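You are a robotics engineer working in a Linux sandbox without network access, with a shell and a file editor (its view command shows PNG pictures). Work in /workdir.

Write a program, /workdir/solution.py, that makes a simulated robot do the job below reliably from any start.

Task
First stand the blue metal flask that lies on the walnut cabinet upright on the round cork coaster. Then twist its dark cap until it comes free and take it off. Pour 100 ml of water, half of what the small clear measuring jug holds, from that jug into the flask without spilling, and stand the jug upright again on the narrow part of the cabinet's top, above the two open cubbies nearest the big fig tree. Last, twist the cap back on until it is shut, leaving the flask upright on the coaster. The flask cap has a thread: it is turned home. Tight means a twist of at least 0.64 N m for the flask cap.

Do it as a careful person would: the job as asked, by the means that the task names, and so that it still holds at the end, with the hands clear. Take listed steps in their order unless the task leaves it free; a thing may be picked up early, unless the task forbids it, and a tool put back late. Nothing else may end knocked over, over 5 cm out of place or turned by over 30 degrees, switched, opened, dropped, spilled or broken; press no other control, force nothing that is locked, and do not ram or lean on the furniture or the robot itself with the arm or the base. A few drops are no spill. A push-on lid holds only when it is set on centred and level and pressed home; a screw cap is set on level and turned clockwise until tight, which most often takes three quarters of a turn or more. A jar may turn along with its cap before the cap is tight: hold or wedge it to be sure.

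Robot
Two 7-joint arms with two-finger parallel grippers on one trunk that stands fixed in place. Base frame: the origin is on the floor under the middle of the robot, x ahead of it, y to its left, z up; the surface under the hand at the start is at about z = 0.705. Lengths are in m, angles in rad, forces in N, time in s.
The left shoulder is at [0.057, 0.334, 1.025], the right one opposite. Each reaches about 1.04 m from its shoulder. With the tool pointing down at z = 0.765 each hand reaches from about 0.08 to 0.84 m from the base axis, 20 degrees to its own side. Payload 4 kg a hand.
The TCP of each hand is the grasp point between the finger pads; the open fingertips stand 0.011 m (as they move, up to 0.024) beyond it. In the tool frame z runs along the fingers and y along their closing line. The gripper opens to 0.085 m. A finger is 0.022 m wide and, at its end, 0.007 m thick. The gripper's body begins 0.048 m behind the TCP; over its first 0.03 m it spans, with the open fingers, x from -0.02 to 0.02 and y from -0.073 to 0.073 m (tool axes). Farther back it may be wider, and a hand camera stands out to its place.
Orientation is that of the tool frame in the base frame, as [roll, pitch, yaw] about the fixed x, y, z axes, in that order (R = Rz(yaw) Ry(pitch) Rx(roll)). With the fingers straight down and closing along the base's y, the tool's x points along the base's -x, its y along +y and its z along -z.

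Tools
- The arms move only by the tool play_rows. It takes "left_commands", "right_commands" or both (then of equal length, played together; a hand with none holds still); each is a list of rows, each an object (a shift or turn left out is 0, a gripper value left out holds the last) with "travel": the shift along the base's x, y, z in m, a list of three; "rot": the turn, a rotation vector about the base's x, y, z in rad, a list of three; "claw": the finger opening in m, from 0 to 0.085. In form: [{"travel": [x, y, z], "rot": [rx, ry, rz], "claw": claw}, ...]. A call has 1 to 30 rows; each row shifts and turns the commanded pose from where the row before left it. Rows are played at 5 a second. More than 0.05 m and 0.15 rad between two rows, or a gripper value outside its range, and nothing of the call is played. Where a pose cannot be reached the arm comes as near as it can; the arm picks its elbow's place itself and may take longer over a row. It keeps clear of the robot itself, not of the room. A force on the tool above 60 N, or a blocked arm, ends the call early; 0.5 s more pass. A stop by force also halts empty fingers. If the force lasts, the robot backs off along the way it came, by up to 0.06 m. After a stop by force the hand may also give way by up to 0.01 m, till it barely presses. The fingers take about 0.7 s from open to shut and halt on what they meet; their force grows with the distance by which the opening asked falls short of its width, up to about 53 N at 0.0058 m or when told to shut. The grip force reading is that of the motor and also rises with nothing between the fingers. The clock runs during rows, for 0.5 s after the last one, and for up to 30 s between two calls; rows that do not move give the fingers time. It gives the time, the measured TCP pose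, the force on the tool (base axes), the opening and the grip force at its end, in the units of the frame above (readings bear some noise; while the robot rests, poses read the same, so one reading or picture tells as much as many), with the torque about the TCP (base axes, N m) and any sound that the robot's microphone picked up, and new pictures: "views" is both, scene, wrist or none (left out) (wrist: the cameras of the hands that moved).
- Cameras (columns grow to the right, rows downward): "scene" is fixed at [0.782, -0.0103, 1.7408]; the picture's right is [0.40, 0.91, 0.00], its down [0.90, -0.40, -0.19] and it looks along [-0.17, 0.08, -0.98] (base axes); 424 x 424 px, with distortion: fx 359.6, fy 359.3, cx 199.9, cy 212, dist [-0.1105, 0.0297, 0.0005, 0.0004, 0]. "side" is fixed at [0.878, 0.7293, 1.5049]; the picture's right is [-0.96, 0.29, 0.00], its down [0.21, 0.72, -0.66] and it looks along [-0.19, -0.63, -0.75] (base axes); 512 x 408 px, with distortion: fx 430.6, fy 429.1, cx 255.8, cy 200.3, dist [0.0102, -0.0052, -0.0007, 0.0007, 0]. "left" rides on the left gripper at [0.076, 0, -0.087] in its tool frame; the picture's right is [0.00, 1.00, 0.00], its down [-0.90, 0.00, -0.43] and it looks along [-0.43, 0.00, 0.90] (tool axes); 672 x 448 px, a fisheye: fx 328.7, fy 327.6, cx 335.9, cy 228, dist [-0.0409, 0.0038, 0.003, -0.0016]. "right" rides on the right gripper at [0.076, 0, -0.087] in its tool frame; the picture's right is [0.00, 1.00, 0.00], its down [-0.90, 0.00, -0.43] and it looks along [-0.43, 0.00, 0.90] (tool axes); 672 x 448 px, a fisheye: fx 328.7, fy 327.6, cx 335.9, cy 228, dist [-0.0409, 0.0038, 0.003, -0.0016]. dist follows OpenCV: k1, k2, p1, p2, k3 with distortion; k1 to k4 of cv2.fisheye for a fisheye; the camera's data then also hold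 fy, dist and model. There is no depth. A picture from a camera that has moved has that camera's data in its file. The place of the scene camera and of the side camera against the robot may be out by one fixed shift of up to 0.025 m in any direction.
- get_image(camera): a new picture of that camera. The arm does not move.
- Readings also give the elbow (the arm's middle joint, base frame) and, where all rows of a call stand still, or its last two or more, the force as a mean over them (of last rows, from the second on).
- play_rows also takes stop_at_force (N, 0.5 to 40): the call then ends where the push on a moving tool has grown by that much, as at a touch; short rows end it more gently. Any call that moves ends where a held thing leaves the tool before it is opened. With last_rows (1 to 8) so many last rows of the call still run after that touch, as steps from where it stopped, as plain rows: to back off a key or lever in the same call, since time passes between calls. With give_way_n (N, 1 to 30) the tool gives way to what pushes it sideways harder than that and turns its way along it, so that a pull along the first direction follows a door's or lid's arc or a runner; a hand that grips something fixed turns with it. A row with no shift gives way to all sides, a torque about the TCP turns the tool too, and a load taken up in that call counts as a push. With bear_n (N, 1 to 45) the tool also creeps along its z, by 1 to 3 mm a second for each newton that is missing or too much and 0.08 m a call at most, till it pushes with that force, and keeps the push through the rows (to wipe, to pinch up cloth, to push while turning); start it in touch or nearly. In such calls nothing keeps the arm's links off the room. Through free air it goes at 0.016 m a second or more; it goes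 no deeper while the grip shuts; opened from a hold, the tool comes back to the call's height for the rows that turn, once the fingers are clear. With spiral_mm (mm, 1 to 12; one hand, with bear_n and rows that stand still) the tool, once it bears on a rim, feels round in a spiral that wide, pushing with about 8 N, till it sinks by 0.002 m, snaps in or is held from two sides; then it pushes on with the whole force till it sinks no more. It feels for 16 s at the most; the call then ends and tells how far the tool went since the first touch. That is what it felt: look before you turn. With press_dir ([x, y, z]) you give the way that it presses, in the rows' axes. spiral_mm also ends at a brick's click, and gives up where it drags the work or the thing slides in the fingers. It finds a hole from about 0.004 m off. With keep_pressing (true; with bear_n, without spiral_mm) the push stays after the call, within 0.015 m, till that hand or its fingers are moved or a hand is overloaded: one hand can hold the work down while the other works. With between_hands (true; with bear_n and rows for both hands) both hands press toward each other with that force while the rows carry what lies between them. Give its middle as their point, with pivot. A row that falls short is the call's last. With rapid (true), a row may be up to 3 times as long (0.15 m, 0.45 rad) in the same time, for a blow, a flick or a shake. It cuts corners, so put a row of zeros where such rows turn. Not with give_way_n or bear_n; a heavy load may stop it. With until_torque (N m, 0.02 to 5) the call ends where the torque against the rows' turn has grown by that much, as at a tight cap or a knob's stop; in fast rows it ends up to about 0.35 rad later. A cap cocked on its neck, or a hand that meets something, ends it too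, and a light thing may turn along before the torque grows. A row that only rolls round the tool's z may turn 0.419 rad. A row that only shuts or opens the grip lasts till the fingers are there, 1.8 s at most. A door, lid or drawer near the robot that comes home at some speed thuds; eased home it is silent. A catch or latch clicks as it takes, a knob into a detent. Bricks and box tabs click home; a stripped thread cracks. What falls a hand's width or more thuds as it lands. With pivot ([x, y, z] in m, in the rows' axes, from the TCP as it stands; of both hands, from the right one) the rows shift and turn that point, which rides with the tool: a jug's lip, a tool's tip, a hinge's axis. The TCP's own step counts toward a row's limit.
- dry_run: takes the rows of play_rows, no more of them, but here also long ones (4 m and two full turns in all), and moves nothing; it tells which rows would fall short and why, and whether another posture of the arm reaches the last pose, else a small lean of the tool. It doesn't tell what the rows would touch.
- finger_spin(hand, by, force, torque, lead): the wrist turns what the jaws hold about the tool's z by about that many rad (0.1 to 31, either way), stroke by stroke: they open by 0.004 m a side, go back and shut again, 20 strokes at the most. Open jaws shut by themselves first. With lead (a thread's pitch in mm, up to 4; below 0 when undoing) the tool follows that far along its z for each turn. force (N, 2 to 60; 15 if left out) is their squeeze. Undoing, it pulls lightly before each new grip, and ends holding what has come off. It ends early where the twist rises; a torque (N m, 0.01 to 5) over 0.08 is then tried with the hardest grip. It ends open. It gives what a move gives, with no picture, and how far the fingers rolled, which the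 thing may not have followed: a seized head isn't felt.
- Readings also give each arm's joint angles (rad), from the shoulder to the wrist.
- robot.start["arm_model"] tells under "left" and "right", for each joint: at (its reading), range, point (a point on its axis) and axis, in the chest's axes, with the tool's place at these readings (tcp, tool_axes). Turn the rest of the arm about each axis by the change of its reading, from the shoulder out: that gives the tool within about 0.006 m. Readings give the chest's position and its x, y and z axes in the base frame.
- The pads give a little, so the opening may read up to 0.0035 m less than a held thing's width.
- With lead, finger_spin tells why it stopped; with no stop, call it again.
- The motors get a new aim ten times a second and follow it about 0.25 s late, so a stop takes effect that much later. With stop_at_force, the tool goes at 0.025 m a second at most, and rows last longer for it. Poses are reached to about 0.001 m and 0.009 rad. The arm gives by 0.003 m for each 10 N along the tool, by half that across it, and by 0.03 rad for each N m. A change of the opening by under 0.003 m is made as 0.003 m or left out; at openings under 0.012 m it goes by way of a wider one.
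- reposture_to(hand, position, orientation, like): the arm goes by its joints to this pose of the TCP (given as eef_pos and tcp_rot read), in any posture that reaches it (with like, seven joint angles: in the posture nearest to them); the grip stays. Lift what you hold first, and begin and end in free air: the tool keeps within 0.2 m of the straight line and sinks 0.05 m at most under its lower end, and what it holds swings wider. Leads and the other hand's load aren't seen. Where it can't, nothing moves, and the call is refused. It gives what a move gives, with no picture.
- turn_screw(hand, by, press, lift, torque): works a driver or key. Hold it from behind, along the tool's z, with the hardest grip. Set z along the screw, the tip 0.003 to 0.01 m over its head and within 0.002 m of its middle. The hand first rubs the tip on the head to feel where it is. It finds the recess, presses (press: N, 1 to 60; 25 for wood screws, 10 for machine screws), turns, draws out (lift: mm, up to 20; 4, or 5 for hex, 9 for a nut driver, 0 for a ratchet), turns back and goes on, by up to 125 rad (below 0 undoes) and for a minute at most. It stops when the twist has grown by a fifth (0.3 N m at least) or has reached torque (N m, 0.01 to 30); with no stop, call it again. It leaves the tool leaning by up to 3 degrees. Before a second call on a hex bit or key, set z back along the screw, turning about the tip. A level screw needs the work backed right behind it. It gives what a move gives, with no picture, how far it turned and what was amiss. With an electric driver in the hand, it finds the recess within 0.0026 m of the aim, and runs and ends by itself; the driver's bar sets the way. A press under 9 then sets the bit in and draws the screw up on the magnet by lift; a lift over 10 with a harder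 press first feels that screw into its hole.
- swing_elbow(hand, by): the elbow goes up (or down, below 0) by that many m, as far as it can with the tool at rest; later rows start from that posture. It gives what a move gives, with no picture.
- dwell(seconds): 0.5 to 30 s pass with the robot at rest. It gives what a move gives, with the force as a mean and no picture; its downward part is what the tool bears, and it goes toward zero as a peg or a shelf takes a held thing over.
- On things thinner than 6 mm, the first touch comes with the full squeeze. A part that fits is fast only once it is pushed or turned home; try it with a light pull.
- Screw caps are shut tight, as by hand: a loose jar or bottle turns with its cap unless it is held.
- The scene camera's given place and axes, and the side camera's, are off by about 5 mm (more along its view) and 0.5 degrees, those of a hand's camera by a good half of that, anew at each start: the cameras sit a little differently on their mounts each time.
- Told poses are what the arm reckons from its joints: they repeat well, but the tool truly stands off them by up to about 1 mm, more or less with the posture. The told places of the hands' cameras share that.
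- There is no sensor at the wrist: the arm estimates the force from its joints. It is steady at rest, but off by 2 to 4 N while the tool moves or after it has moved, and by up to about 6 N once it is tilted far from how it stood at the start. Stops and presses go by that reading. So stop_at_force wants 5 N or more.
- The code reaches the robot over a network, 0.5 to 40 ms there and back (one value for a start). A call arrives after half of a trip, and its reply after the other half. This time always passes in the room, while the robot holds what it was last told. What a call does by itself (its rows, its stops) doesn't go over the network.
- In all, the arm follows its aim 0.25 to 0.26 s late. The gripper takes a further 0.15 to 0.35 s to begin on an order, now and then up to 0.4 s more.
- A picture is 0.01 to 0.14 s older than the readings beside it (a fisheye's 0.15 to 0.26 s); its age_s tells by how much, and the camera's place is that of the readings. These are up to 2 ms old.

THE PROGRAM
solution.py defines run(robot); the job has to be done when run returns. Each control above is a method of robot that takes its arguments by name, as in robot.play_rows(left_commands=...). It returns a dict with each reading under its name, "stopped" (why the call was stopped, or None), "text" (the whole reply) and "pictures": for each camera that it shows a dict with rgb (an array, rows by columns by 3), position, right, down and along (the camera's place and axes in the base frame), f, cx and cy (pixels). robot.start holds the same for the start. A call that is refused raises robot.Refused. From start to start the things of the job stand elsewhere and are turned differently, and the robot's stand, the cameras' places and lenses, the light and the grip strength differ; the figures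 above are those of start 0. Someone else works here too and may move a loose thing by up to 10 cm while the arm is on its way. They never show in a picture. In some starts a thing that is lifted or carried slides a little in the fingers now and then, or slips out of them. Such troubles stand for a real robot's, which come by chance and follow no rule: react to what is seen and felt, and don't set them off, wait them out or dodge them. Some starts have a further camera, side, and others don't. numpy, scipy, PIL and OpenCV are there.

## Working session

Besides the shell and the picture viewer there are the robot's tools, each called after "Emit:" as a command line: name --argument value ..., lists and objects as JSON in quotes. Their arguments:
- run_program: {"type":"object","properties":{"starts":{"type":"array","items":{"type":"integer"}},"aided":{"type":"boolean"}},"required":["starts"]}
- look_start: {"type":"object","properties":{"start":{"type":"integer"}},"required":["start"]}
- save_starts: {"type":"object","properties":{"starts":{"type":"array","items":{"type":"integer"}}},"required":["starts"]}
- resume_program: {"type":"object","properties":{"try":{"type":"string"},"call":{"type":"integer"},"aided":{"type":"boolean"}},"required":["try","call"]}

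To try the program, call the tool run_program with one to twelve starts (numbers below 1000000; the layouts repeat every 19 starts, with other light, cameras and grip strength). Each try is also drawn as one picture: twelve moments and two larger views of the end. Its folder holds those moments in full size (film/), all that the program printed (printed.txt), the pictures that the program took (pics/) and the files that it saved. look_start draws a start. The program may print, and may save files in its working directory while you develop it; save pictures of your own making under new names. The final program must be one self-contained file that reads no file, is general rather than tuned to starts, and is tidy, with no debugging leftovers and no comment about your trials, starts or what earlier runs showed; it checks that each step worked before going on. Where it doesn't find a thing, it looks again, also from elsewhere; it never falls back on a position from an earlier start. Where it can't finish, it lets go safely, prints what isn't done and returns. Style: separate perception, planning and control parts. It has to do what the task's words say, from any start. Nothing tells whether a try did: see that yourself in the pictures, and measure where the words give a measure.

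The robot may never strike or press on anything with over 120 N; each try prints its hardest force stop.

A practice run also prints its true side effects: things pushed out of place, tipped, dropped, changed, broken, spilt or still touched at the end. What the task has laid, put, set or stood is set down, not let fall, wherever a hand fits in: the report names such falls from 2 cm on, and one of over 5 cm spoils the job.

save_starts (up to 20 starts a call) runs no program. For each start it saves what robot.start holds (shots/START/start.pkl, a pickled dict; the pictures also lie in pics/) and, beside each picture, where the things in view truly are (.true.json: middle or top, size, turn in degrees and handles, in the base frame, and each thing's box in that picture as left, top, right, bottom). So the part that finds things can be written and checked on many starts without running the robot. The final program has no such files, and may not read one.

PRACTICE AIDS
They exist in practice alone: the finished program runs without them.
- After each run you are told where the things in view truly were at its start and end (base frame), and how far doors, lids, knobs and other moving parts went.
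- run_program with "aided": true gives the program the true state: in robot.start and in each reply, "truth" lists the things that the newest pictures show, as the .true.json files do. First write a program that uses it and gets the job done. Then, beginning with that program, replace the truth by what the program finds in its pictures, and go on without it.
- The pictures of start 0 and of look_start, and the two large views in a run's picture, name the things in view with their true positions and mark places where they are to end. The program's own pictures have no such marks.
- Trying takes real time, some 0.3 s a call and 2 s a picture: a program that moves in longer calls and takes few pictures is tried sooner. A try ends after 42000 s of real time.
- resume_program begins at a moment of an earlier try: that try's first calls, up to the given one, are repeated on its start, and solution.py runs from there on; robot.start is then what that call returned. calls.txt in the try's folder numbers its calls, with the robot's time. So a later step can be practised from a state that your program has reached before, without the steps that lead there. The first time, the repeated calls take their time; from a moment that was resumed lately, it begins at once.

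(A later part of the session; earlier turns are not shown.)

```bash
cd /workdir && cat src/20_views.py src/22_shapes.py
```

```text
# ----------------------------------------------------------------------------------------------
# Perception: pictures, and fitting the outline of a known shape to them
# ----------------------------------------------------------------------------------------------

class View:
    """A picture, the pose of its camera, and balls that may hide things from it."""

    def __init__(self, picture, place, blocks=np.zeros((0, 4)), shrink=1):
        self.place, self.blocks = place, blocks[np.linalg.norm(blocks[:, :3] - place[:3, 3], axis=1) > blocks[:, 3] + 0.01]
        self.focal, self.centre = np.array([[picture["f"], picture["fy"]], [picture["cx"], picture["cy"]]]) / shrink
        self.dist, self.fisheye = picture["dist"], picture["model"] == "fisheye"
        self.rgb = cv2.GaussianBlur(np.asarray(picture["rgb"], np.float32), (0, 0), 0.8 * shrink)[::shrink, ::shrink].copy()

    def project(self, points):
        x, y, z = np.moveaxis((points - self.place[:3, 3]) @ self.place[:3, :3], -1, 0)
        k = self.dist
        if self.fisheye:
            r = np.hypot(x, y) + 1e-12
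            angle = np.minimum(np.arctan2(r, z), 1.5)
            scale = angle * np.polyval([*k[::-1], 1], angle ** 2) / r
            u, v = x * scale, y * scale
        else:
            a, b = np.clip([x, y] / np.maximum(z, 1e-6), -1.2, 1.2)
            r2 = a * a + b * b
            scale = np.polyval([k[4], k[1], k[0], 1], r2) + 2 * (k[2] * b + k[3] * a)
            u, v = a * scale + k[3] * r2, b * scale + k[2] * r2
        return np.stack([u, v], -1) * self.focal + self.centre

    def colours(self, pixels):
        flat = np.asarray(pixels, np.float32).reshape(-1, 2)
        rows = np.resize(flat, (len(flat) // 512 + 1, 512, 2))
        found = cv2.remap(self.rgb, rows, None, cv2.INTER_LINEAR, borderMode=cv2.BORDER_REPLICATE)
        return found.reshape(-1, 3)[:len(flat)].reshape(*pixels.shape[:-1], 3)

    def shows(self, points):
        """Whether points lie within the picture with nothing before them."""
        pixels = self.project(points)
        shown = ((pixels > 3) & (pixels < np.array(self.rgb.shape[1::-1]) - 4)).all(-1)
        if self.fisheye:
            shown &= np.linalg.norm(pixels - self.centre, axis=-1) < 1.02 * self.focal[0]
        rays, centres = points - self.place[:3, 3], self.blocks[:, :3] - self.place[:3, 3]
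        along = unit(rays) @ centres.T
        before = (along > 0) & (along < np.linalg.norm(rays, axis=-1)[..., None])
        return shown & ~(before & ((centres ** 2).sum(1) - along ** 2 < self.blocks[:, 3] ** 2)).any(-1)


class Edge:
    """Points of an edge with its direction and its outer side there, and the change of colour that marks it."""

    def __init__(self, cue, points, along, out, visible=True):
        self.cue, self.visible = cue, visible
        self.points, self.along, self.out = np.broadcast_arrays(points, along, out)

    def moved(self, T):
        turned = T[:3, :3].T
        return Edge(self.cue, apply(T, self.points), self.along @ turned, self.out @ turned, self.visible)


class Outline:
    """The edges of a shape as one view shows them, for a stack of poses."""

    def __init__(self, view, shape, poses):
        self.view, turned = view, np.swapaxes(poses[:, :3, :3], 1, 2)
        edges = list(shape((turned @ (view.place[:3, 3] - poses[:, :3, 3])[..., None])[..., 0]))
        counts = [edge.points.shape[-2] for edge in edges]
        self.cues = [(edge.cue, slice(end - n, end)) for edge, n, end in zip(edges, counts, np.cumsum(counts))]
        points, along, out = (np.concatenate([getattr(edge, name) @ turned for edge in edges], 1)
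                              for name in ("points", "along", "out"))
        points += poses[:, None, :3, 3]
        self.pixels = view.project(points)
        along, out = (view.project(points + 1e-3 * unit(d)) - self.pixels for d in (along, out))
        normals = unit(along[..., ::-1] * [1, -1] + 1e-9)
        self.normals = np.where((normals * out).sum(-1, keepdims=True) < 0, -normals, normals)
        visible = [np.broadcast_to(edge.visible, (len(poses), n)) for edge, n in zip(edges, counts)]
        self.shown = view.shows(points) & np.concatenate(visible, 1)

    def responses(self, offsets, width, poses=slice(None)):
        """How much the picture looks like each point's edge, at these offsets (px) across it."""
        inside, outside = (self.view.colours(self.pixels[poses, :, None] + self.normals[poses, :, None] * (offsets + d)[:, None])
                           for d in (-width, width))
        return np.concatenate([cue(inside[:, part], outside[:, part]) for cue, part in self.cues], 1)


class Fit:
    """Seeks the parameters under which a shape's edges lie on those of the pictures.

    model maps a stack of parameters to the shape and its poses; spreads tell how far each may be off.
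    """

    WIDTH, STEP = 1.5, 0.5

    def __init__(self, views, model, spreads, searches=(1.0, 0.3)):
        self.views, self.model, self.spreads = views, model, np.array(spreads, float)
        self.x, self.random = np.zeros(len(spreads)), np.random.default_rng(0)
        for scale in searches:
            self.search(scale)
        for _ in range(3):
            self.polish()
        self.values = self.x * self.spreads
        self.pose = model(self.values[None])[1][0]

    def measure(self, scale):
        """Offsets across the edges, the responses there, and how the parameters move each point across its edge."""
        shape, poses = self.model((self.x + np.vstack([0 * self.x, 0.02 * np.eye(len(self.x))])) * self.spreads)
        outlines = [Outline(view, shape, poses) for view in self.views]
        slopes = np.concatenate([(((o.pixels[1:] - o.pixels[0]) * o.normals[0]).sum(-1).T / 0.02)[o.shown[0]] for o in outlines])
        reach = int(np.clip(2.5 * scale * np.linalg.norm(slopes, axis=1).max(initial=0), 3, 90))
        offsets = np.arange(-reach, reach + self.STEP, self.STEP)
        responses = [o.responses(offsets, self.WIDTH, slice(1))[0, o.shown[0]] for o in outlines]
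        return offsets, np.concatenate(responses), slopes

    def search(self, scale):
        """Tries many changes of the parameters on ever sharper responses, and keeps the best."""
        offsets, responses, slopes = self.measure(scale)
        seeds, rows = np.zeros((1, len(self.x))), np.arange(len(slopes))
        if not len(rows):
            return
        for spread in scale * np.array([1, 0.4, 0.16, 0.06]):
            blur = 0.25 * spread * np.median(np.linalg.norm(slopes, axis=1)) / self.STEP
            wide = ndimage.maximum_filter1d(np.tanh(responses), int(2 * blur) | 1, axis=1)
            wide = ndimage.gaussian_filter1d(wide, max(blur, 1.0), axis=1, mode="constant")
            tries = np.vstack([seeds, np.resize(seeds, (1500, len(self.x))) + spread * self.random.normal(size=(1500, len(self.x)))])
            columns = np.clip(np.rint((tries @ slopes.T - offsets[0]) / self.STEP).astype(int), 0, len(offsets) - 1)
            scores = wide[rows, columns].mean(1) - 0.004 * ((self.x + tries) ** 2).sum(1)
            seeds = tries[np.argsort(-scores)[:25]]
        self.x = self.x + seeds[0]

    def polish(self):
        """Least squares on the edges found close by; also rates the fit."""
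        offsets, responses, slopes = self.measure(0.0)
        step = np.zeros(len(self.x))
        for _ in range(4):
            near = responses * np.exp(-0.5 * ((offsets - (slopes @ step)[:, None]) / 2.0) ** 2)
            strength = near.max(1, initial=0)
            peak = np.maximum(responses - 0.6 * strength[:, None], 0) * (np.abs(offsets - offsets[near.argmax(1), None]) < 1.6)
            found = peak @ offsets / (peak.sum(1) + 1e-9)
            support = np.tanh(strength) / (1 + ((found - slopes @ step) / 1.2) ** 4)
            weights = support ** 2 / 1.5 ** 2
            normal = slopes.T @ (weights[:, None] * slopes) + np.eye(len(step))
            step = np.linalg.solve(normal, slopes.T @ (weights * found) - self.x)
        self.x = self.x + step
        self.count, self.score, self.evidence = len(support), support.sum() / (len(support) + 10), (support - 0.3).sum()
        self.errors = np.sqrt(np.diag(np.linalg.inv(normal))) * self.spreads


def nudged(T, values, centre=None):
    """A stack of poses: T shifted and turned by each row of six values, along and about the axes of centre."""
    centre = T if centre is None else centre
    moves = np.tile(np.eye(4), (len(values), 1, 1))
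    moves[:, :3, 3], moves[:, :3, :3] = values[:, :3], Rotation.from_rotvec(values[:, 3:6]).as_matrix()
    return centre @ moves @ inverse(centre) @ T


def rise(inside, outside):
    """Step of each colour across an edge, against the brightness about it."""
    return (inside - outside) / (ndimage.uniform_filter1d((inside + outside).mean(-1, keepdims=True), 25, axis=-2) / 2 + 10)


def contrast(inside, outside):
    return np.linalg.norm(rise(inside, outside), axis=-1) / 0.4
# ----------------------------------------------------------------------------------------------
# Perception: colours, and the edges that each thing shows to eyes (n, 3) in its own frame
# ----------------------------------------------------------------------------------------------

def shares(rgb):
    """Each colour's share of the brightness: red, green, blue."""
    return np.moveaxis((rgb + 3) / (rgb.sum(-1, keepdims=True) + 9), -1, 0)


def is_blue(rgb):
    red, green, blue = shares(rgb)
    return (blue - red > 0.10) & (blue > green)


def is_warm(rgb):
    red, green, blue = shares(rgb)
    return (red - blue > 0.025) & (red > green - 0.01)


def is_cork(rgb):
    red, _, blue = shares(rgb)
    return is_warm(rgb) & (red - blue > 0.08)


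def is_dark(rgb):
    return ~is_cork(rgb) & (rgb.max(-1) < 80)


def is_pale(rgb):
    return np.ptp(shares(rgb), axis=0) < 0.10


def bluer(inside, outside):
    return contrast(inside, outside) * np.clip(0.2 + (shares(inside)[2] - shares(outside)[2]) / 0.05, 0, 1)


def warmer(inside, outside):
    (r0, _, b0), (r1, _, b1) = shares(inside), shares(outside)
    return contrast(inside, outside) * np.clip((r0 - b0 - r1 + b1) / 0.05, 0, 1)


def brighter(inside, outside):
    return np.maximum(rise(inside, outside).mean(-1), 0) / 0.3


def darker(inside, outside):
    return np.maximum(-rise(inside, outside).min(-1), 0) / 0.3


def cork(inside, outside):
    return np.maximum(rise(inside, outside)[..., 0], 0) / 0.4 * is_warm(inside)


def hazier(inside, outside):
    """Clear plastic and water lift the weakest colour of what lies behind them."""
    weakest = (rgb.min(-1, keepdims=True) for rgb in (inside, outside))
    return np.maximum(rise(*weakest)[..., 0], 0) / 0.12


def clearer(inside, outside):
    return hazier(outside, inside)


def straight(cue, corners, spacing, across):
    """Edges from corner to corner; their outer side lies to the right when seen against across."""
    corners = np.array(corners, float)
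    for a, b in zip(corners, corners[1:]):
        n = max(3, int(np.linalg.norm(b - a) / spacing))
        yield Edge(cue, a + np.outer(fractions(n), b - a), b - a, np.cross(b - a, across))


class Cone:
    """An upright round body as seen from eyes: its two flanks, and the near and far arcs of its cross sections."""

    def __init__(self, eyes, foot_radius, flare=0.0):
        self.radius, self.flare = foot_radius, flare
        self.toward, self.away, self.height = np.arctan2(eyes[:, 1:2], eyes[:, :1]), np.hypot(eyes[:, :1], eyes[:, 1:2]), eyes[:, 2:]
        self.grazing = (foot_radius + flare * self.height) / self.away

    def flanks(self, cue, low, high, n):
        z = low + (high - low) * fractions(n)
        for side in (1, -1):
            out = ring(1, 0, self.toward + side * np.arccos(np.clip(self.grazing, -1, 1)) + 0 * z)
            yield Edge(cue, (self.radius + self.flare * z)[:, None] * out + z[:, None] * UP, UP + self.flare * out, out,
                       np.abs(self.grazing) < 0.95)

    def arc(self, cue, z, n, far=False, end=0, radius=None, visible=True):
        """With end = 1 or -1 the arc bounds the body above or below; else its outer side is away from the axis."""
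        angles = self.toward + around(n)
        out = ring(1, 0, angles)
        return Edge(cue, ring(radius or self.radius + self.flare * z, z, angles), np.cross(UP, out),
                    end * UP + 0.05 * out if end else out, visible & ((np.cos(around(n)) < self.grazing) == far))


# One half of the open gripper as its camera sees it, in mm in the tool frame.
FINGER_LINES = [[(10.9, 0.6, -50.2), (11.2, 7.8, -48.5), (11.2, 14.9, -48.5)],
                [(17.0, 21.1, -58.3), (16.4, 30.1, -47.7)], [(-10.8, 42.6, -23.4), (-10.4, 42.6, 10.9)],
                [(-11.2, 42.7, 10.9), (6.0, 42.1, 10.8)], [(10.1, 42.6, 9.5), (10.1, 49.7, 10.2)],
                [(7.2, 56.0, 0.3), (7.2, 56.1, -21.7)], [(7.0, 62.9, -31.2), (7.4, 68.6, -32.9)],
                [(11.9, 74.2, -40.5), (11.8, 71.6, -61.3)], [(11.5, 43.8, 7.6), (11.6, 43.8, -24.4)]]


def finger_edges(eyes):
    for line, side in itertools.product(FINGER_LINES, (1, -1)):
        yield from straight(contrast, np.array(line) * [1e-3, side * 1e-3, 1e-3], 0.002, (side, 0, 0))


def cabinet_edges(eyes):
    """In the frame whose x points to the wall and whose y runs left along it."""
    d, l = Cabinet.HALF_DEPTH, Cabinet.HALF_LENGTH
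    for edge in straight(warmer, [(d, -l - 0.2, 0), (d, l, 0), (-d, l, 0), (-d, -l, 0), (-d - 0.3, -l, 0)], 0.012, UP):
        edge.visible = (eyes - edge.points[0]) @ unit(edge.out[0])[:, None] < 0.01
        yield edge


def coaster_edges(eyes):
    """The origin is the middle of its upper face."""
    cone = Cone(eyes, COASTER_R - 0.0003)
    yield cone.arc(cork, 0.0, 72, far=True)
    yield cone.arc(cork, -0.0014, 72)


def cap_edges(eyes, base=0.0):
    cone, top = Cone(eyes, FLASK_R - 0.0006), base + CAP_H - 0.0003
    above = cone.height > top + 0.08 * cone.away
    yield from cone.flanks(bluer, base + 0.003, top - 0.003, 6)
    yield cone.arc(darker, top, 48, far=True, end=1, visible=above)
    yield cone.arc(darker, top - 0.0023, 48, visible=above)
    yield cone.arc(contrast, top, 24, end=1, visible=~above)
    if not base:
        yield cone.arc(bluer, 0.0, 32, end=-1)


def flask_edges(eyes, capped, on_side):
    """On its side it shows the bright ring round its foot, which tells its ends apart."""
    cone = Cone(eyes, FLASK_R - 0.0003)
    if on_side:
        yield cone.arc(brighter, 0.0, 48, end=-1, radius=FLASK_R - 0.002)
    yield from cone.flanks(bluer, 0.012, SHOULDER_H - 0.003, 24)
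    yield cone.arc(bluer, 0.0093, 32, end=-1, visible=cone.height > 0)
    yield cone.arc(darker, 0.0093, 32, end=-1, visible=cone.height <= 0)
    if capped:
        yield from cap_edges(eyes, FLASK_H - CAP_H)
    else:
        above = cone.height > MOUTH_H + 0.03
        yield cone.arc(bluer, SHOULDER_H, 36, end=1)
        yield cone.arc(brighter, MOUTH_H, 28, far=True, end=1, radius=NECK_R, visible=above)
        for far in (False, True):
            yield cone.arc(darker, MOUTH_H, 28, far, radius=BORE_R, visible=above)


def rim_edge():
    """The jug's rim: a circle drawn out to a rounded spout."""
    radius, spout, angles = JUG_RIM_R + 0.002, 0.012, np.linspace(0, 2 * np.pi, 721)
    middle = JUG_LIP[0] + 0.001 - spout
    hull = np.where(middle * np.cos(angles)[:, None] + spout > radius,
                    ring(spout, JUG_H, angles) + [middle, 0, 0], ring(radius, JUG_H, angles))
    lengths = np.cumsum([0, *np.linalg.norm(np.diff(hull, axis=0), axis=1)])
    *points, outward = (np.interp(fractions(64) * lengths[-1], lengths, column) for column in (*hull.T, angles))
    return Edge(hazier, np.stack(points, -1), ring(1, 0, outward + np.pi / 2), ring(1, 0, outward))


def handle_edges(eyes):
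    """The two sides of the jug's handle, a bent bar of oval section."""
    bend = np.linspace(0.2, np.pi / 2, 5)
    path = np.concatenate([np.linspace((-0.064, 0, 0.134), (-0.076, 0, 0.134), 3),
                           np.stack([-0.0785 - 0.0175 * np.sin(bend), 0 * bend, 0.1165 + 0.0175 * np.cos(bend)], 1),
                           np.linspace((-0.096, 0, 0.108), (-0.0934, 0, 0.036), 12)])
    along = unit(np.gradient(path, axis=0))
    half_axes = np.stack([0.004 * np.cross(along, [0, 1, 0]), 0 * along + [0, 0.0112, 0]])
    out = unit(np.cross(along, eyes[:, None] - path))
    offset = np.einsum("enk,knj->enj", unit(np.einsum("enj,knj->enk", out, half_axes)), half_axes)
    return [Edge(hazier, path + side * offset, along, side * out) for side in (1, -1)]


def jug_edges(eyes, water, up):
    """water: the height of its surface on the jug's axis; up: the vertical in the jug's frame."""
    wall = Cone(eyes, JUG_FOOT_R, JUG_FLARE)
    yield rim_edge()
    yield from handle_edges(eyes)
    yield from wall.flanks(hazier, 0.01, JUG_H - 0.025, 14)
    yield wall.arc(hazier, JUG_FLOOR, 40, end=-1, radius=inner_radius(JUG_FLOOR), visible=wall.height > 0)
    in_sight = (up[:, 2:] > 0.95) & (wall.height > 0.06)
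    for far, cue, visible in ((True, hazier, in_sight), (False, clearer, in_sight & (wall.height < 0.03 + 1.2 * wall.away))):
        edge = wall.arc(cue, water[:, None], 44, far, radius=inner_radius(water.mean()), visible=visible)
        edge.points = edge.points - (edge.points[..., :2] @ (up[:, :2] / np.maximum(up[:, 2:], 0.9))[..., None]) * UP
        yield edge
```

```bash
cd /workdir && cat src/25_eyes.py src/45_crew.py
```

```text
# ----------------------------------------------------------------------------------------------
# Perception: finding and following the things
# ----------------------------------------------------------------------------------------------

FIXED = 1e-6


def lying(middle, yaw):
    """A flask on its side with its cap toward this bearing."""
    axis = level(yaw)
    return pose(middle - FLASK_H / 2 * axis, np.column_stack([-UP, np.cross(UP, axis), axis]))


def resting(foot, world):
    """An upright flask here, on the coaster or beside it."""
    raised = world.coaster is not None and span(foot, world.seat) < COASTER_R
    return at_height(pose(foot), TOP_Z + raised * COASTER_H)


def settled(thing, place, world):
    """A measured pose, brought to rest on the top."""
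    if lies(place):
        return lying(at_height(place @ pose(FLASK_H / 2 * UP), TOP_Z + FLASK_R)[:3, 3], bearing(place[:3, 2]))
    if thing == "flask":
        return resting(apply(place, 0.1 * UP), world)
    return at_height(standing(place[:3, 3], (thing == "jug") * bearing(place[:3, 0])), TOP_Z + (thing == "coaster") * COASTER_H)


def end_for_end(flask):
    """The lying flask the other way round, which shows nearly the same outline."""
    return lying(apply(flask, (FLASK_H / 2 + 0.009) * UP), bearing(-flask[:3, 2]))


def rough_cabinet(views):
    """The pose of the top, with its front to the robot, whose outline best matches what the views show as wood."""
    step, half, middle = 0.01, 110, np.array([0.6, 0.0, TOP_Z])
    steps = np.arange(-half, half + 1)
    points = middle + step * np.stack(np.meshgrid(steps, steps, 0), -1)[:, :, 0]
    votes = (view.shows(points) * np.where(is_warm(view.colours(view.project(points))), 1, -2) for view in views)
    wood = np.clip(sum(votes), -1, 1).astype(np.float32)
    back, left = np.meshgrid(np.arange(-0.45, 0.27, step), np.arange(-0.54, 0.41, step))
    flat = Cabinet(np.eye(4))
    inside = flat.margin(flat.point(back, left))
    template = (np.sign(inside) * (np.abs(inside) < 0.08)).astype(np.float32)
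    matches = []
    for yaw in range(-90, 91, 2):
        turned = cv2.warpAffine(wood, cv2.getRotationMatrix2D((half, half), yaw, 1), wood.shape)
        _, score, _, (column, row) = cv2.minMaxLoc(cv2.matchTemplate(turned, template, cv2.TM_CCORR))
        shift = ((column - half) * step - back[0, 0], (row - half) * step - left[0, 0], 0)
        matches.append((score, standing(middle, rad(yaw)) @ pose(shift)))
    return max(matches, key=lambda match: match[0])[1]


def fit_cabinet(views, place, shift):
    return Fit(views, lambda values: (cabinet_edges, nudged(place, values)), (shift, shift, FIXED, FIXED, FIXED, shift))


class Eyes:
    """Calibrates the cameras, and finds the cabinet and the things in their pictures."""

    STEP, FAINT, ENOUGH, SURE = 0.01, 0.33, 0.46, 0.62

    def __init__(self, robot, arms):
        self.robot, self.arms, self.water = robot, arms, 0.03
        self.pictures, self.taken_at = dict(robot.start["pictures"]), 0
        scene = self.pictures["scene"]
        self.scene = pose(scene["position"], Rotation.from_matrix(np.array([scene[k] for k in ("right", "down", "along")]).T).as_matrix())
        self.mounts = {hand: self.aligned(View(self.pictures[hand], CAMERA_MOUNT), finger_edges, np.eye(4), (0.002, 0.002, 0.0035), 0.004)
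                       for hand in HANDS}

    @staticmethod
    def aligned(view, shape, place, shifts, turns):
        """The camera's true pose, from a shape whose place is known."""
        fit = Fit([view], lambda values: (shape, nudged(place, values, view.place)), (*shifts, turns, turns, turns))
        return place @ inverse(fit.pose) @ view.place if fit.score > 0.3 else view.place

    def calls(self):
        return sum(arm.calls for arm in self.arms.values())

    def views(self, cameras, world=None, thing=None):
        """Views for finding this thing; the pictures serve until an arm is told anything."""
        if self.taken_at != self.calls():
            self.arms[HANDS[0]].wait(0.5)
            self.pictures, self.taken_at = {}, self.calls()
        for camera in cameras:
            if camera not in self.pictures:
                self.pictures[camera] = self.robot.get_image(camera=camera)["pictures"][camera]
        opaque = {arm: arm.grip for arm in self.arms.values() if arm.grip and arm.grip.thing not in (thing, "jug")}
        blocks = [arm_bodies(arm.chain, arm.q, arm.opening, opaque.get(arm)) for arm in self.arms.values()]
        blocks += [moved_balls(getattr(world, name), SHAPES[name]) for name in ("flask", "cap")
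                   if world and name != thing and getattr(world, name) is not None]
        places = {"scene": self.scene, **{hand: arm.pose @ self.mounts[hand] for hand, arm in self.arms.items()}}
        close = [hand for hand, arm in self.arms.items() if arm.grip and arm.grip.thing == thing != "jug"]
        return [View(self.pictures[c], places[c], np.concatenate(blocks), 3 if c in close else 1) for c in cameras]

    def cabinet(self):
        """Finds the top, and with it corrects the place of the scene camera."""
        scene, *hands = views = self.views(["scene", *HANDS])
        fit = fit_cabinet(hands, rough_cabinet(views), 0.017)
        if fit.score < self.FAINT:
            return None
        self.scene = self.aligned(scene, cabinet_edges, fit.pose, (0.015, 0.015, 0.015), 0.006)
        return Cabinet(fit.pose)

    def refine(self, world):
        """Measures the top anew from close by, and corrects the scene camera by it and by the things on it."""
        scene, *hands = self.views(["scene", *HANDS])
        world.cabinet = Cabinet(fit_cabinet(hands, world.cabinet.frame, 0.004).pose)

        def edges(eyes):
            parts = [(cabinet_edges, world.cabinet.frame)]
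            for thing in ("coaster", "flask", "jug"):
                places = np.tile(getattr(world, thing), (len(eyes), 1, 1))
                parts.append((self.shape(thing, world, np.full(len(eyes), self.water), places), places[0]))
            return [edge.moved(place) for shape, place in parts for edge in shape(apply(inverse(place), eyes))]
        self.scene = self.aligned(scene, edges, np.eye(4), (0.015, 0.015, 0.015), 0.006)

    @staticmethod
    def shape(thing, world, water, poses):
        return {"coaster": coaster_edges, "cap": cap_edges,
                "flask": lambda eyes: flask_edges(eyes, world.capped, poses[:, 2, 2].min() < 0.7),
                "jug": lambda eyes: jug_edges(eyes, water, poses[:, 2, :3])}[thing]

    def fit(self, thing, world, views, place, spreads, centre=None):
        """The thing's pose near this place; for the jug, a seventh value moves the water in it."""
        def model(values):
            poses = nudged(place, values, centre)
            return self.shape(thing, world, self.water + values[:, 6], poses), poses
        return Fit(views, model, (*spreads, 0.007 if thing == "jug" else FIXED))

    def fit_on_top(self, thing, world, views, place):
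        middle = apply(place, (0, 0, FLASK_H / 2)) if lies(place) else place[:3, 3]
        yaw = 0.15 if thing == "jug" or lies(place) else FIXED
        return self.fit(thing, world, views, place, (0.007, 0.007, 0.0008, 0.002, 0.002, yaw), pose(middle))

    def hypotheses(self, thing, world, views, near):
        """Places on the top, anywhere or near a pose, at which the pictures show the thing's colour."""
        spots = world.cabinet.spots(0.03, step=self.STEP)
        if near is not None:
            spots = spots[span(spots, near[:3, 3]) < (0.25 if thing == "flask" else 0.14)]
        x, y, radius, _ = world.cabinet.clutter.T
        spots = spots[(np.hypot(spots[:, :1] - x, spots[:, 1:2] - y) > radius).all(1)]

        def coloured(test, *points):
            votes = [np.where(view.shows(p), 2 * test(view.colours(view.project(p))) - 1, 0) for view in views for p in points]
            return np.sum(votes, 0) > 0.5 * np.sum(np.abs(votes), 0)
        if thing != "flask":
            test, height = {"coaster": (is_cork, COASTER_H), "cap": (is_dark, CAP_H), "jug": (is_pale, self.water)}[thing]
            probes = (spots + offset for offset in ring(0.02, height, around(5)))
            return [pose(spot + (thing == "coaster") * COASTER_H * UP) for spot in spots[coloured(test, *probes)]]
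        places = [resting(spot, world) for spot in spots[coloured(is_blue, *(spots + z * UP for z in (0.08, 0.11, 0.14, 0.16)))]]
        middles = spots + FLASK_R * UP
        middles = middles[coloured(is_blue, middles)]
        for yaw in around(36):
            probes = (middles + offset * level(yaw) for offset in (-0.08, -0.05, 0.03, 0.06, 0.09))
            places += [lying(middle, yaw) for middle in middles[coloured(is_blue, *probes)]]
        return places

    def likeliest(self, thing, world, views, places, step):
        """The few of these places, which lie about a step apart, at which the pictures look most like the thing."""
        places, chosen = np.array(places), []
        total, count = np.zeros((2, len(places)))
        for view, first in itertools.product(views, range(0, len(places), 200)):
            part = places[first:first + 200]
            outline = Outline(view, self.shape(thing, world, np.full(len(part), self.water), part), part)
            width = 0.7 * step * view.focal[0] / np.median(np.linalg.norm(part[:, :3, 3] - view.place[:3, 3], axis=1))
            total[first:first + 200] += (np.tanh(outline.responses(np.zeros(1), max(width, 1.5))[..., 0]) * outline.shown).sum(1)
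            count[first:first + 200] += outline.shown.sum(1)
        for place in places[np.argsort(-total / (count + 20))]:
            if all(differs(place, earlier, 2.5 * step, 40 * step) for earlier in chosen):
                chosen.append(place)
            if len(chosen) == 6:
                break
        return chosen

    def locate(self, thing, world, camera, anywhere=False):
        """Where a thing stands or lies on the top, or None if this camera does not show it well enough."""
        views, known = self.views([camera], world, thing), getattr(world, thing)

        def unmoved(fit):
            return known is not None and not differs(fit.pose, known, 0.015, 0.2)

        def merit(fit):
            return (fit.score + 0.1 * unmoved(fit)) * (fit.count >= 35)

        def best_fit(fits, places):
            return max([*fits, *(self.fit_on_top(thing, world, views, place) for place in places)], key=merit, default=None)
        fit = best_fit([], [] if known is None else [known])
        if not fit or merit(fit) < self.SURE:
            places = self.hypotheses(thing, world, views, None if anywhere else known)
            fit = best_fit([fit] if fit else [], self.likeliest(thing, world, views, places, self.STEP))
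            if fit and thing == "jug":
                fit = best_fit([fit], [standing(fit.pose[:3, 3], yaw) for yaw in around(18)])
        if fit and lies(fit.pose):
            ends = fit, self.fit_on_top(thing, world, views, end_for_end(fit.pose))
            fit = max(ends, key=lambda end: end.evidence + 8 * unmoved(end))
        self.last = fit
        if not fit or merit(fit) < self.ENOUGH:
            return None
        return settled(thing, self.fit_on_top(thing, world, views, settled(thing, fit.pose, world)).pose, world)

    def distance(self, camera, place):
        eye = self.scene if camera == "scene" else self.arms[camera].pose @ self.mounts[camera]
        return gap(eye, place)[0]

    def capped(self, world, cameras):
        """Whether the standing flask looks more as if its cap were on it than off."""
        def evidence(capped):
            views = (self.views([camera], world, "flask") for camera in cameras)
            return sum(self.fit_on_top("flask", world.but(capped=capped), view, world.flask).evidence for view in views)
        return evidence(True) > evidence(False)

    def gauge(self, world, camera):
        """The water (ml) in the standing jug, or None if its level does not show."""
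        fit = self.fit_on_top("jug", world, self.views([camera], world, "jug"), world.jug)
        if fit.score < self.FAINT or fit.errors[6] > 0.0015:
            return None
        self.water += fit.values[6]
        return volume_to(self.water)

    def track(self, thing, world, arm, cameras):
        """The pose of a held thing, which may have slid along the finger pads, or None.

        The cap is seen from above and shows little of its tilt, so it is taken to slide without turning.
        """
        views, swing = self.views(cameras, world, thing), 0.005 if thing == "cap" else 0.05
        closing = arm.pose[:3, 1]
        across = unit(np.cross(closing, arm.held[:3, 2]))
        pads = pose(arm.pose[:3, 3], np.column_stack([across, closing, np.cross(across, closing)]))
        steps = itertools.product(range(-4, 5), range(-6, 7), range(-8, 9))
        slides = np.array([(0.005 * x, 0, 0.005 * z, 0, swing * a, 0) for x, z, a in steps])
        places = [arm.held, *self.likeliest(thing, world, views, nudged(arm.held, slides, pads), 0.005)]
        spreads = (0.004, 0.001, 0.004, 0.003, swing, 0.03 if thing == "jug" else FIXED)
        fits = [self.fit(thing, world, views, place, spreads, pads) for place in places]
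        self.last = fit = max(fits, key=lambda fit: fit.evidence + 4 * (fit is fits[0]))
        return fit.pose if fit.score > self.FAINT else None
# ----------------------------------------------------------------------------------------------
# Control: both arms with their eyes
# ----------------------------------------------------------------------------------------------

class Crew:
    """Moving about, looking for things, taking them and setting them down."""

    def __init__(self, robot):
        self.arms = {}
        self.arms.update({hand: Arm(robot, hand, self.arms) for hand in HANDS})
        self.eyes, self.world = Eyes(robot, self.arms), None

    def partner(self, arm):
        return self.arms[other(arm.hand)]

    def nearest(self, point):
        return sorted(self.arms.values(), key=lambda arm: span(arm.chain.shoulder, point))

    def planner(self, arm, past_partner=False):
        """Plans leave out the other arm, which makes way, unless it is at work or they are to go past it."""
        partner = self.partner(arm)
        if not past_partner and not partner.engaged:
            return Planner(arm.chain, self.world)
        bodies = arm_bodies(partner.chain, partner.q, partner.opening, partner.grip if self.hangs(partner) else None)
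        return Planner(arm.chain, self.world, bodies)

    def hangs(self, arm):
        """Whether the hand holds something that nothing else bears."""
        thing = arm.grip and arm.grip.thing
        return bool(thing) and getattr(self.world, thing) is None and not (thing == "cap" and self.world.capped)

    # Moving about

    def make_way(self, arm, route):
        """Sends the other arm aside if this arm's route comes near it; False if it finds no way."""
        partner = self.partner(arm)
        swept = arm_bodies(arm.chain, route.postures[::3], FULL_OPEN, route.legs[-1].load)
        own = arm_bodies(partner.chain, partner.q, partner.opening)
        gaps = np.linalg.norm(own[:, None, :3] - swept[:, :3], axis=2) - own[:, 3:] - swept[:, 3]
        return bool(partner.engaged) or gaps.min() > 0.06 or self.stand_by(partner, swept)

    def travel(self, arm, routes, make_way=True):
        """Goes to the start of the first of these routes to which there is a way; None if there is none."""
        for route in routes:
            if make_way and not self.make_way(arm, route):
                continue
            way = self.planner(arm, True).transit(arm.q, arm.aim, route, arm.opening, arm.grip)
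            if way:
                (out, postures, back), pace = way, LOADED if arm.grip else FREE
                arm.move(out, pace)
                with contextlib.suppress(Refusal):
                    if postures:
                        arm.reposture(postures, back[0])
                        arm.move(back, pace)
                    return route
        return None

    def travel_to(self, arm, routes, what):
        route = self.travel(arm, routes)
        if route is None:
            raise Trouble(f"the {arm.hand} hand finds no way to {what}")
        return route

    def onward(self, arm, routes, what, enough=6, suits=lambda route: True):
        """The best of these routes from the posture that the arm is in, if possible one that suits."""
        routes = best_routes(arm.chain, routes, arm.q, enough=enough)
        for route in itertools.chain(filter(suits, routes), routes):
            if self.make_way(arm, route):
                return route
        raise Trouble(f"the {arm.hand} hand finds no way to {what}")

    def look_at(self, arm, target, distances, dips, outward=0.0, keep_off=None):
        planner = self.planner(arm, True)
        if keep_off is not None:
            planner.bodies = np.concatenate([planner.bodies, keep_off + [0, 0, 0, 0.05]])
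        looks = itertools.chain(*(planner.looks(target, d, dips, outward, arm.opening) for d in distances))
        return self.travel(arm, best_routes(arm.chain, looks, near=arm.q, enough=10), False) is not None

    def stand_by(self, arm, keep_off=None):
        """Takes a hand out of the way, to where its camera sees the coaster and what stands on it."""
        distances = max(0.5, span(self.world.seat, arm.chain.shoulder) - 0.5) + np.array([0, 0.12, 0.25, 0.4])
        return any(self.look_at(arm, self.world.seat, distances, (48, 38, 58, 28), rad(outward), keep_off)
                   for outward in (45, 70, 20))

    # Looking

    def sees(self, camera, thing, anywhere=False):
        """Looks for a thing with one camera. From afar, only a clear change of its place is taken over."""
        found, known = self.eyes.locate(thing, self.world, camera, anywhere), getattr(self.world, thing)
        if found is None:
            return False
        doubt = 0.025 if camera == "scene" else 0.012 * (self.eyes.distance(camera, found) > 0.48)
        if known is None or not doubt or differs(found, known, doubt, 14 * doubt):
            setattr(self.world, thing, found)
        return True

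    def glance(self):
        """Checks from above that what was left on the top is still in its place."""
        for thing in ("flask", "jug", "cap", "coaster"):
            covered = thing == "coaster" and self.world.flask is not None and span(self.world.flask[:3, 3], self.world.seat) < 0.03
            if getattr(self.world, thing) is not None and not covered:
                self.sees("scene", thing)

    def find(self, thing, *arms):
        """Looks for a thing from where these hands and the scene camera are, and then from elsewhere."""
        if not any(self.sees(camera, thing) for camera in (*(arm.hand for arm in arms), "scene")):
            self.search(thing)

    def look_closely(self, thing):
        """Measures a thing, and the coaster with it, from close by."""
        middle = apply(getattr(self.world, thing), 0.09 * UP)
        for arm in self.nearest(middle):
            if self.look_at(arm, middle, (0.30, 0.38, 0.46), (65, 55, 45)):
                self.find(thing, arm)
                self.sees(arm.hand, "coaster")
                return

    def search(self, thing):
        """Goes round with a free hand's camera: to where the thing was last seen, then over the whole top."""
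        known, cabinet = getattr(self.world, thing), self.world.cabinet
        targets = [cabinet.point(*spot) for spot in ((0, -0.2), (0, 0.12), (-0.3, -0.45))]
        for target in targets if known is None else [known[:3, 3], *targets]:
            for arm in self.nearest(target):
                if not arm.engaged and self.look_at(arm, target + 0.05 * UP, (0.42, 0.55, 0.7), (60, 45, 35)):
                    if self.sees(arm.hand, thing, True) or self.sees("scene", thing, True):
                        return
        raise Trouble(f"the {thing} is not to be seen")

    def track(self, arm):
        """Measures how the held thing sits in the fingers."""
        seen = self.eyes.track(arm.grip.thing, self.world, arm, HANDS if arm.grip.thing == "jug" else [arm.hand])
        if seen is not None:
            arm.grip = arm.grip.slid_to(inverse(seen) @ arm.pose)

    # Taking and setting down

    def take(self, arm, thing, plan, inspect=lambda arm: None):
        """Goes to a thing, looks whether it is still there, and grips it; plan() offers the routes."""
        for attempt in range(5):
            route, planned = self.travel_to(arm, plan(), f"the {thing}"), getattr(self.world, thing)
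            arm.claw(route.grip.opening)
            if not self.sees(arm.hand, thing) and attempt < 2:
                self.search(thing)
                continue
            place = getattr(self.world, thing)
            if differs(planned, place, 0.015, rad(10)):
                self.glance()
                continue
            inspect(arm)
            arm.enter(route.grip, place @ inverse(planned) @ route.legs[0].keys[-1])
            if arm.close():
                setattr(self.world, thing, None)
                arm.taken_from = arm.held
                return route
            arm.let_go()
        raise Trouble(f"the {thing} could not be gripped")

    def set_down(self, arm, goal):
        """Lowers the held thing, which hangs over its goal, until it is borne there; the hand keeps hold."""
        thing = arm.grip.thing
        self.track(arm)
        for _ in range(3):
            arm.move([shifted(goal @ arm.grip.tool, 0.025 * UP)], NEAR)
            arm.lower(shifted(goal @ arm.grip.tool, -0.002 * UP), 10)
            self.track(arm)
            if abs(lean(arm.held) - lean(goal)) < rad(4) and arm.held[2, 3] < goal[2, 3] + 0.03:
                setattr(self.world, thing, settled(thing, arm.held, self.world))
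                return
        raise Trouble(f"the {thing} does not come to stand")

    def carry(self, arm, goals, what, leave=True, **choice):
        """Takes the held thing to one of these goals and stands it there."""
        route = self.onward(arm, self.planner(arm).puts(arm.grip, arm.held, goals, leave), what, **choice)
        arm.move(route.legs[0].keys[1:-1], LEVEL)
        self.set_down(arm, route.goal)
        if leave:
            arm.let_go()

    def unload(self, arm):
        """Frees a hand; what hangs in it is stood where it came from, or else on a free spot."""
        if self.hangs(arm) and arm.held[2, 3] < TOP_Z + 0.25:
            with contextlib.suppress(Trouble):
                arm.move([shifted(arm.aim, 0.04 * UP)], NEAR)
        if self.hangs(arm):
            thing = arm.grip.thing
            self.track(arm)
            spots = sorted(self.planner(arm).free_spots(thing, 0.07), key=lambda spot: span(spot, arm.pose[:3, 3]))
            sources = [] if arm.taken_from is None else [arm.taken_from]
            self.carry(arm, sources + spots[:30], f"a place for the {thing}")
        elif arm.engaged:
            arm.let_go()
```

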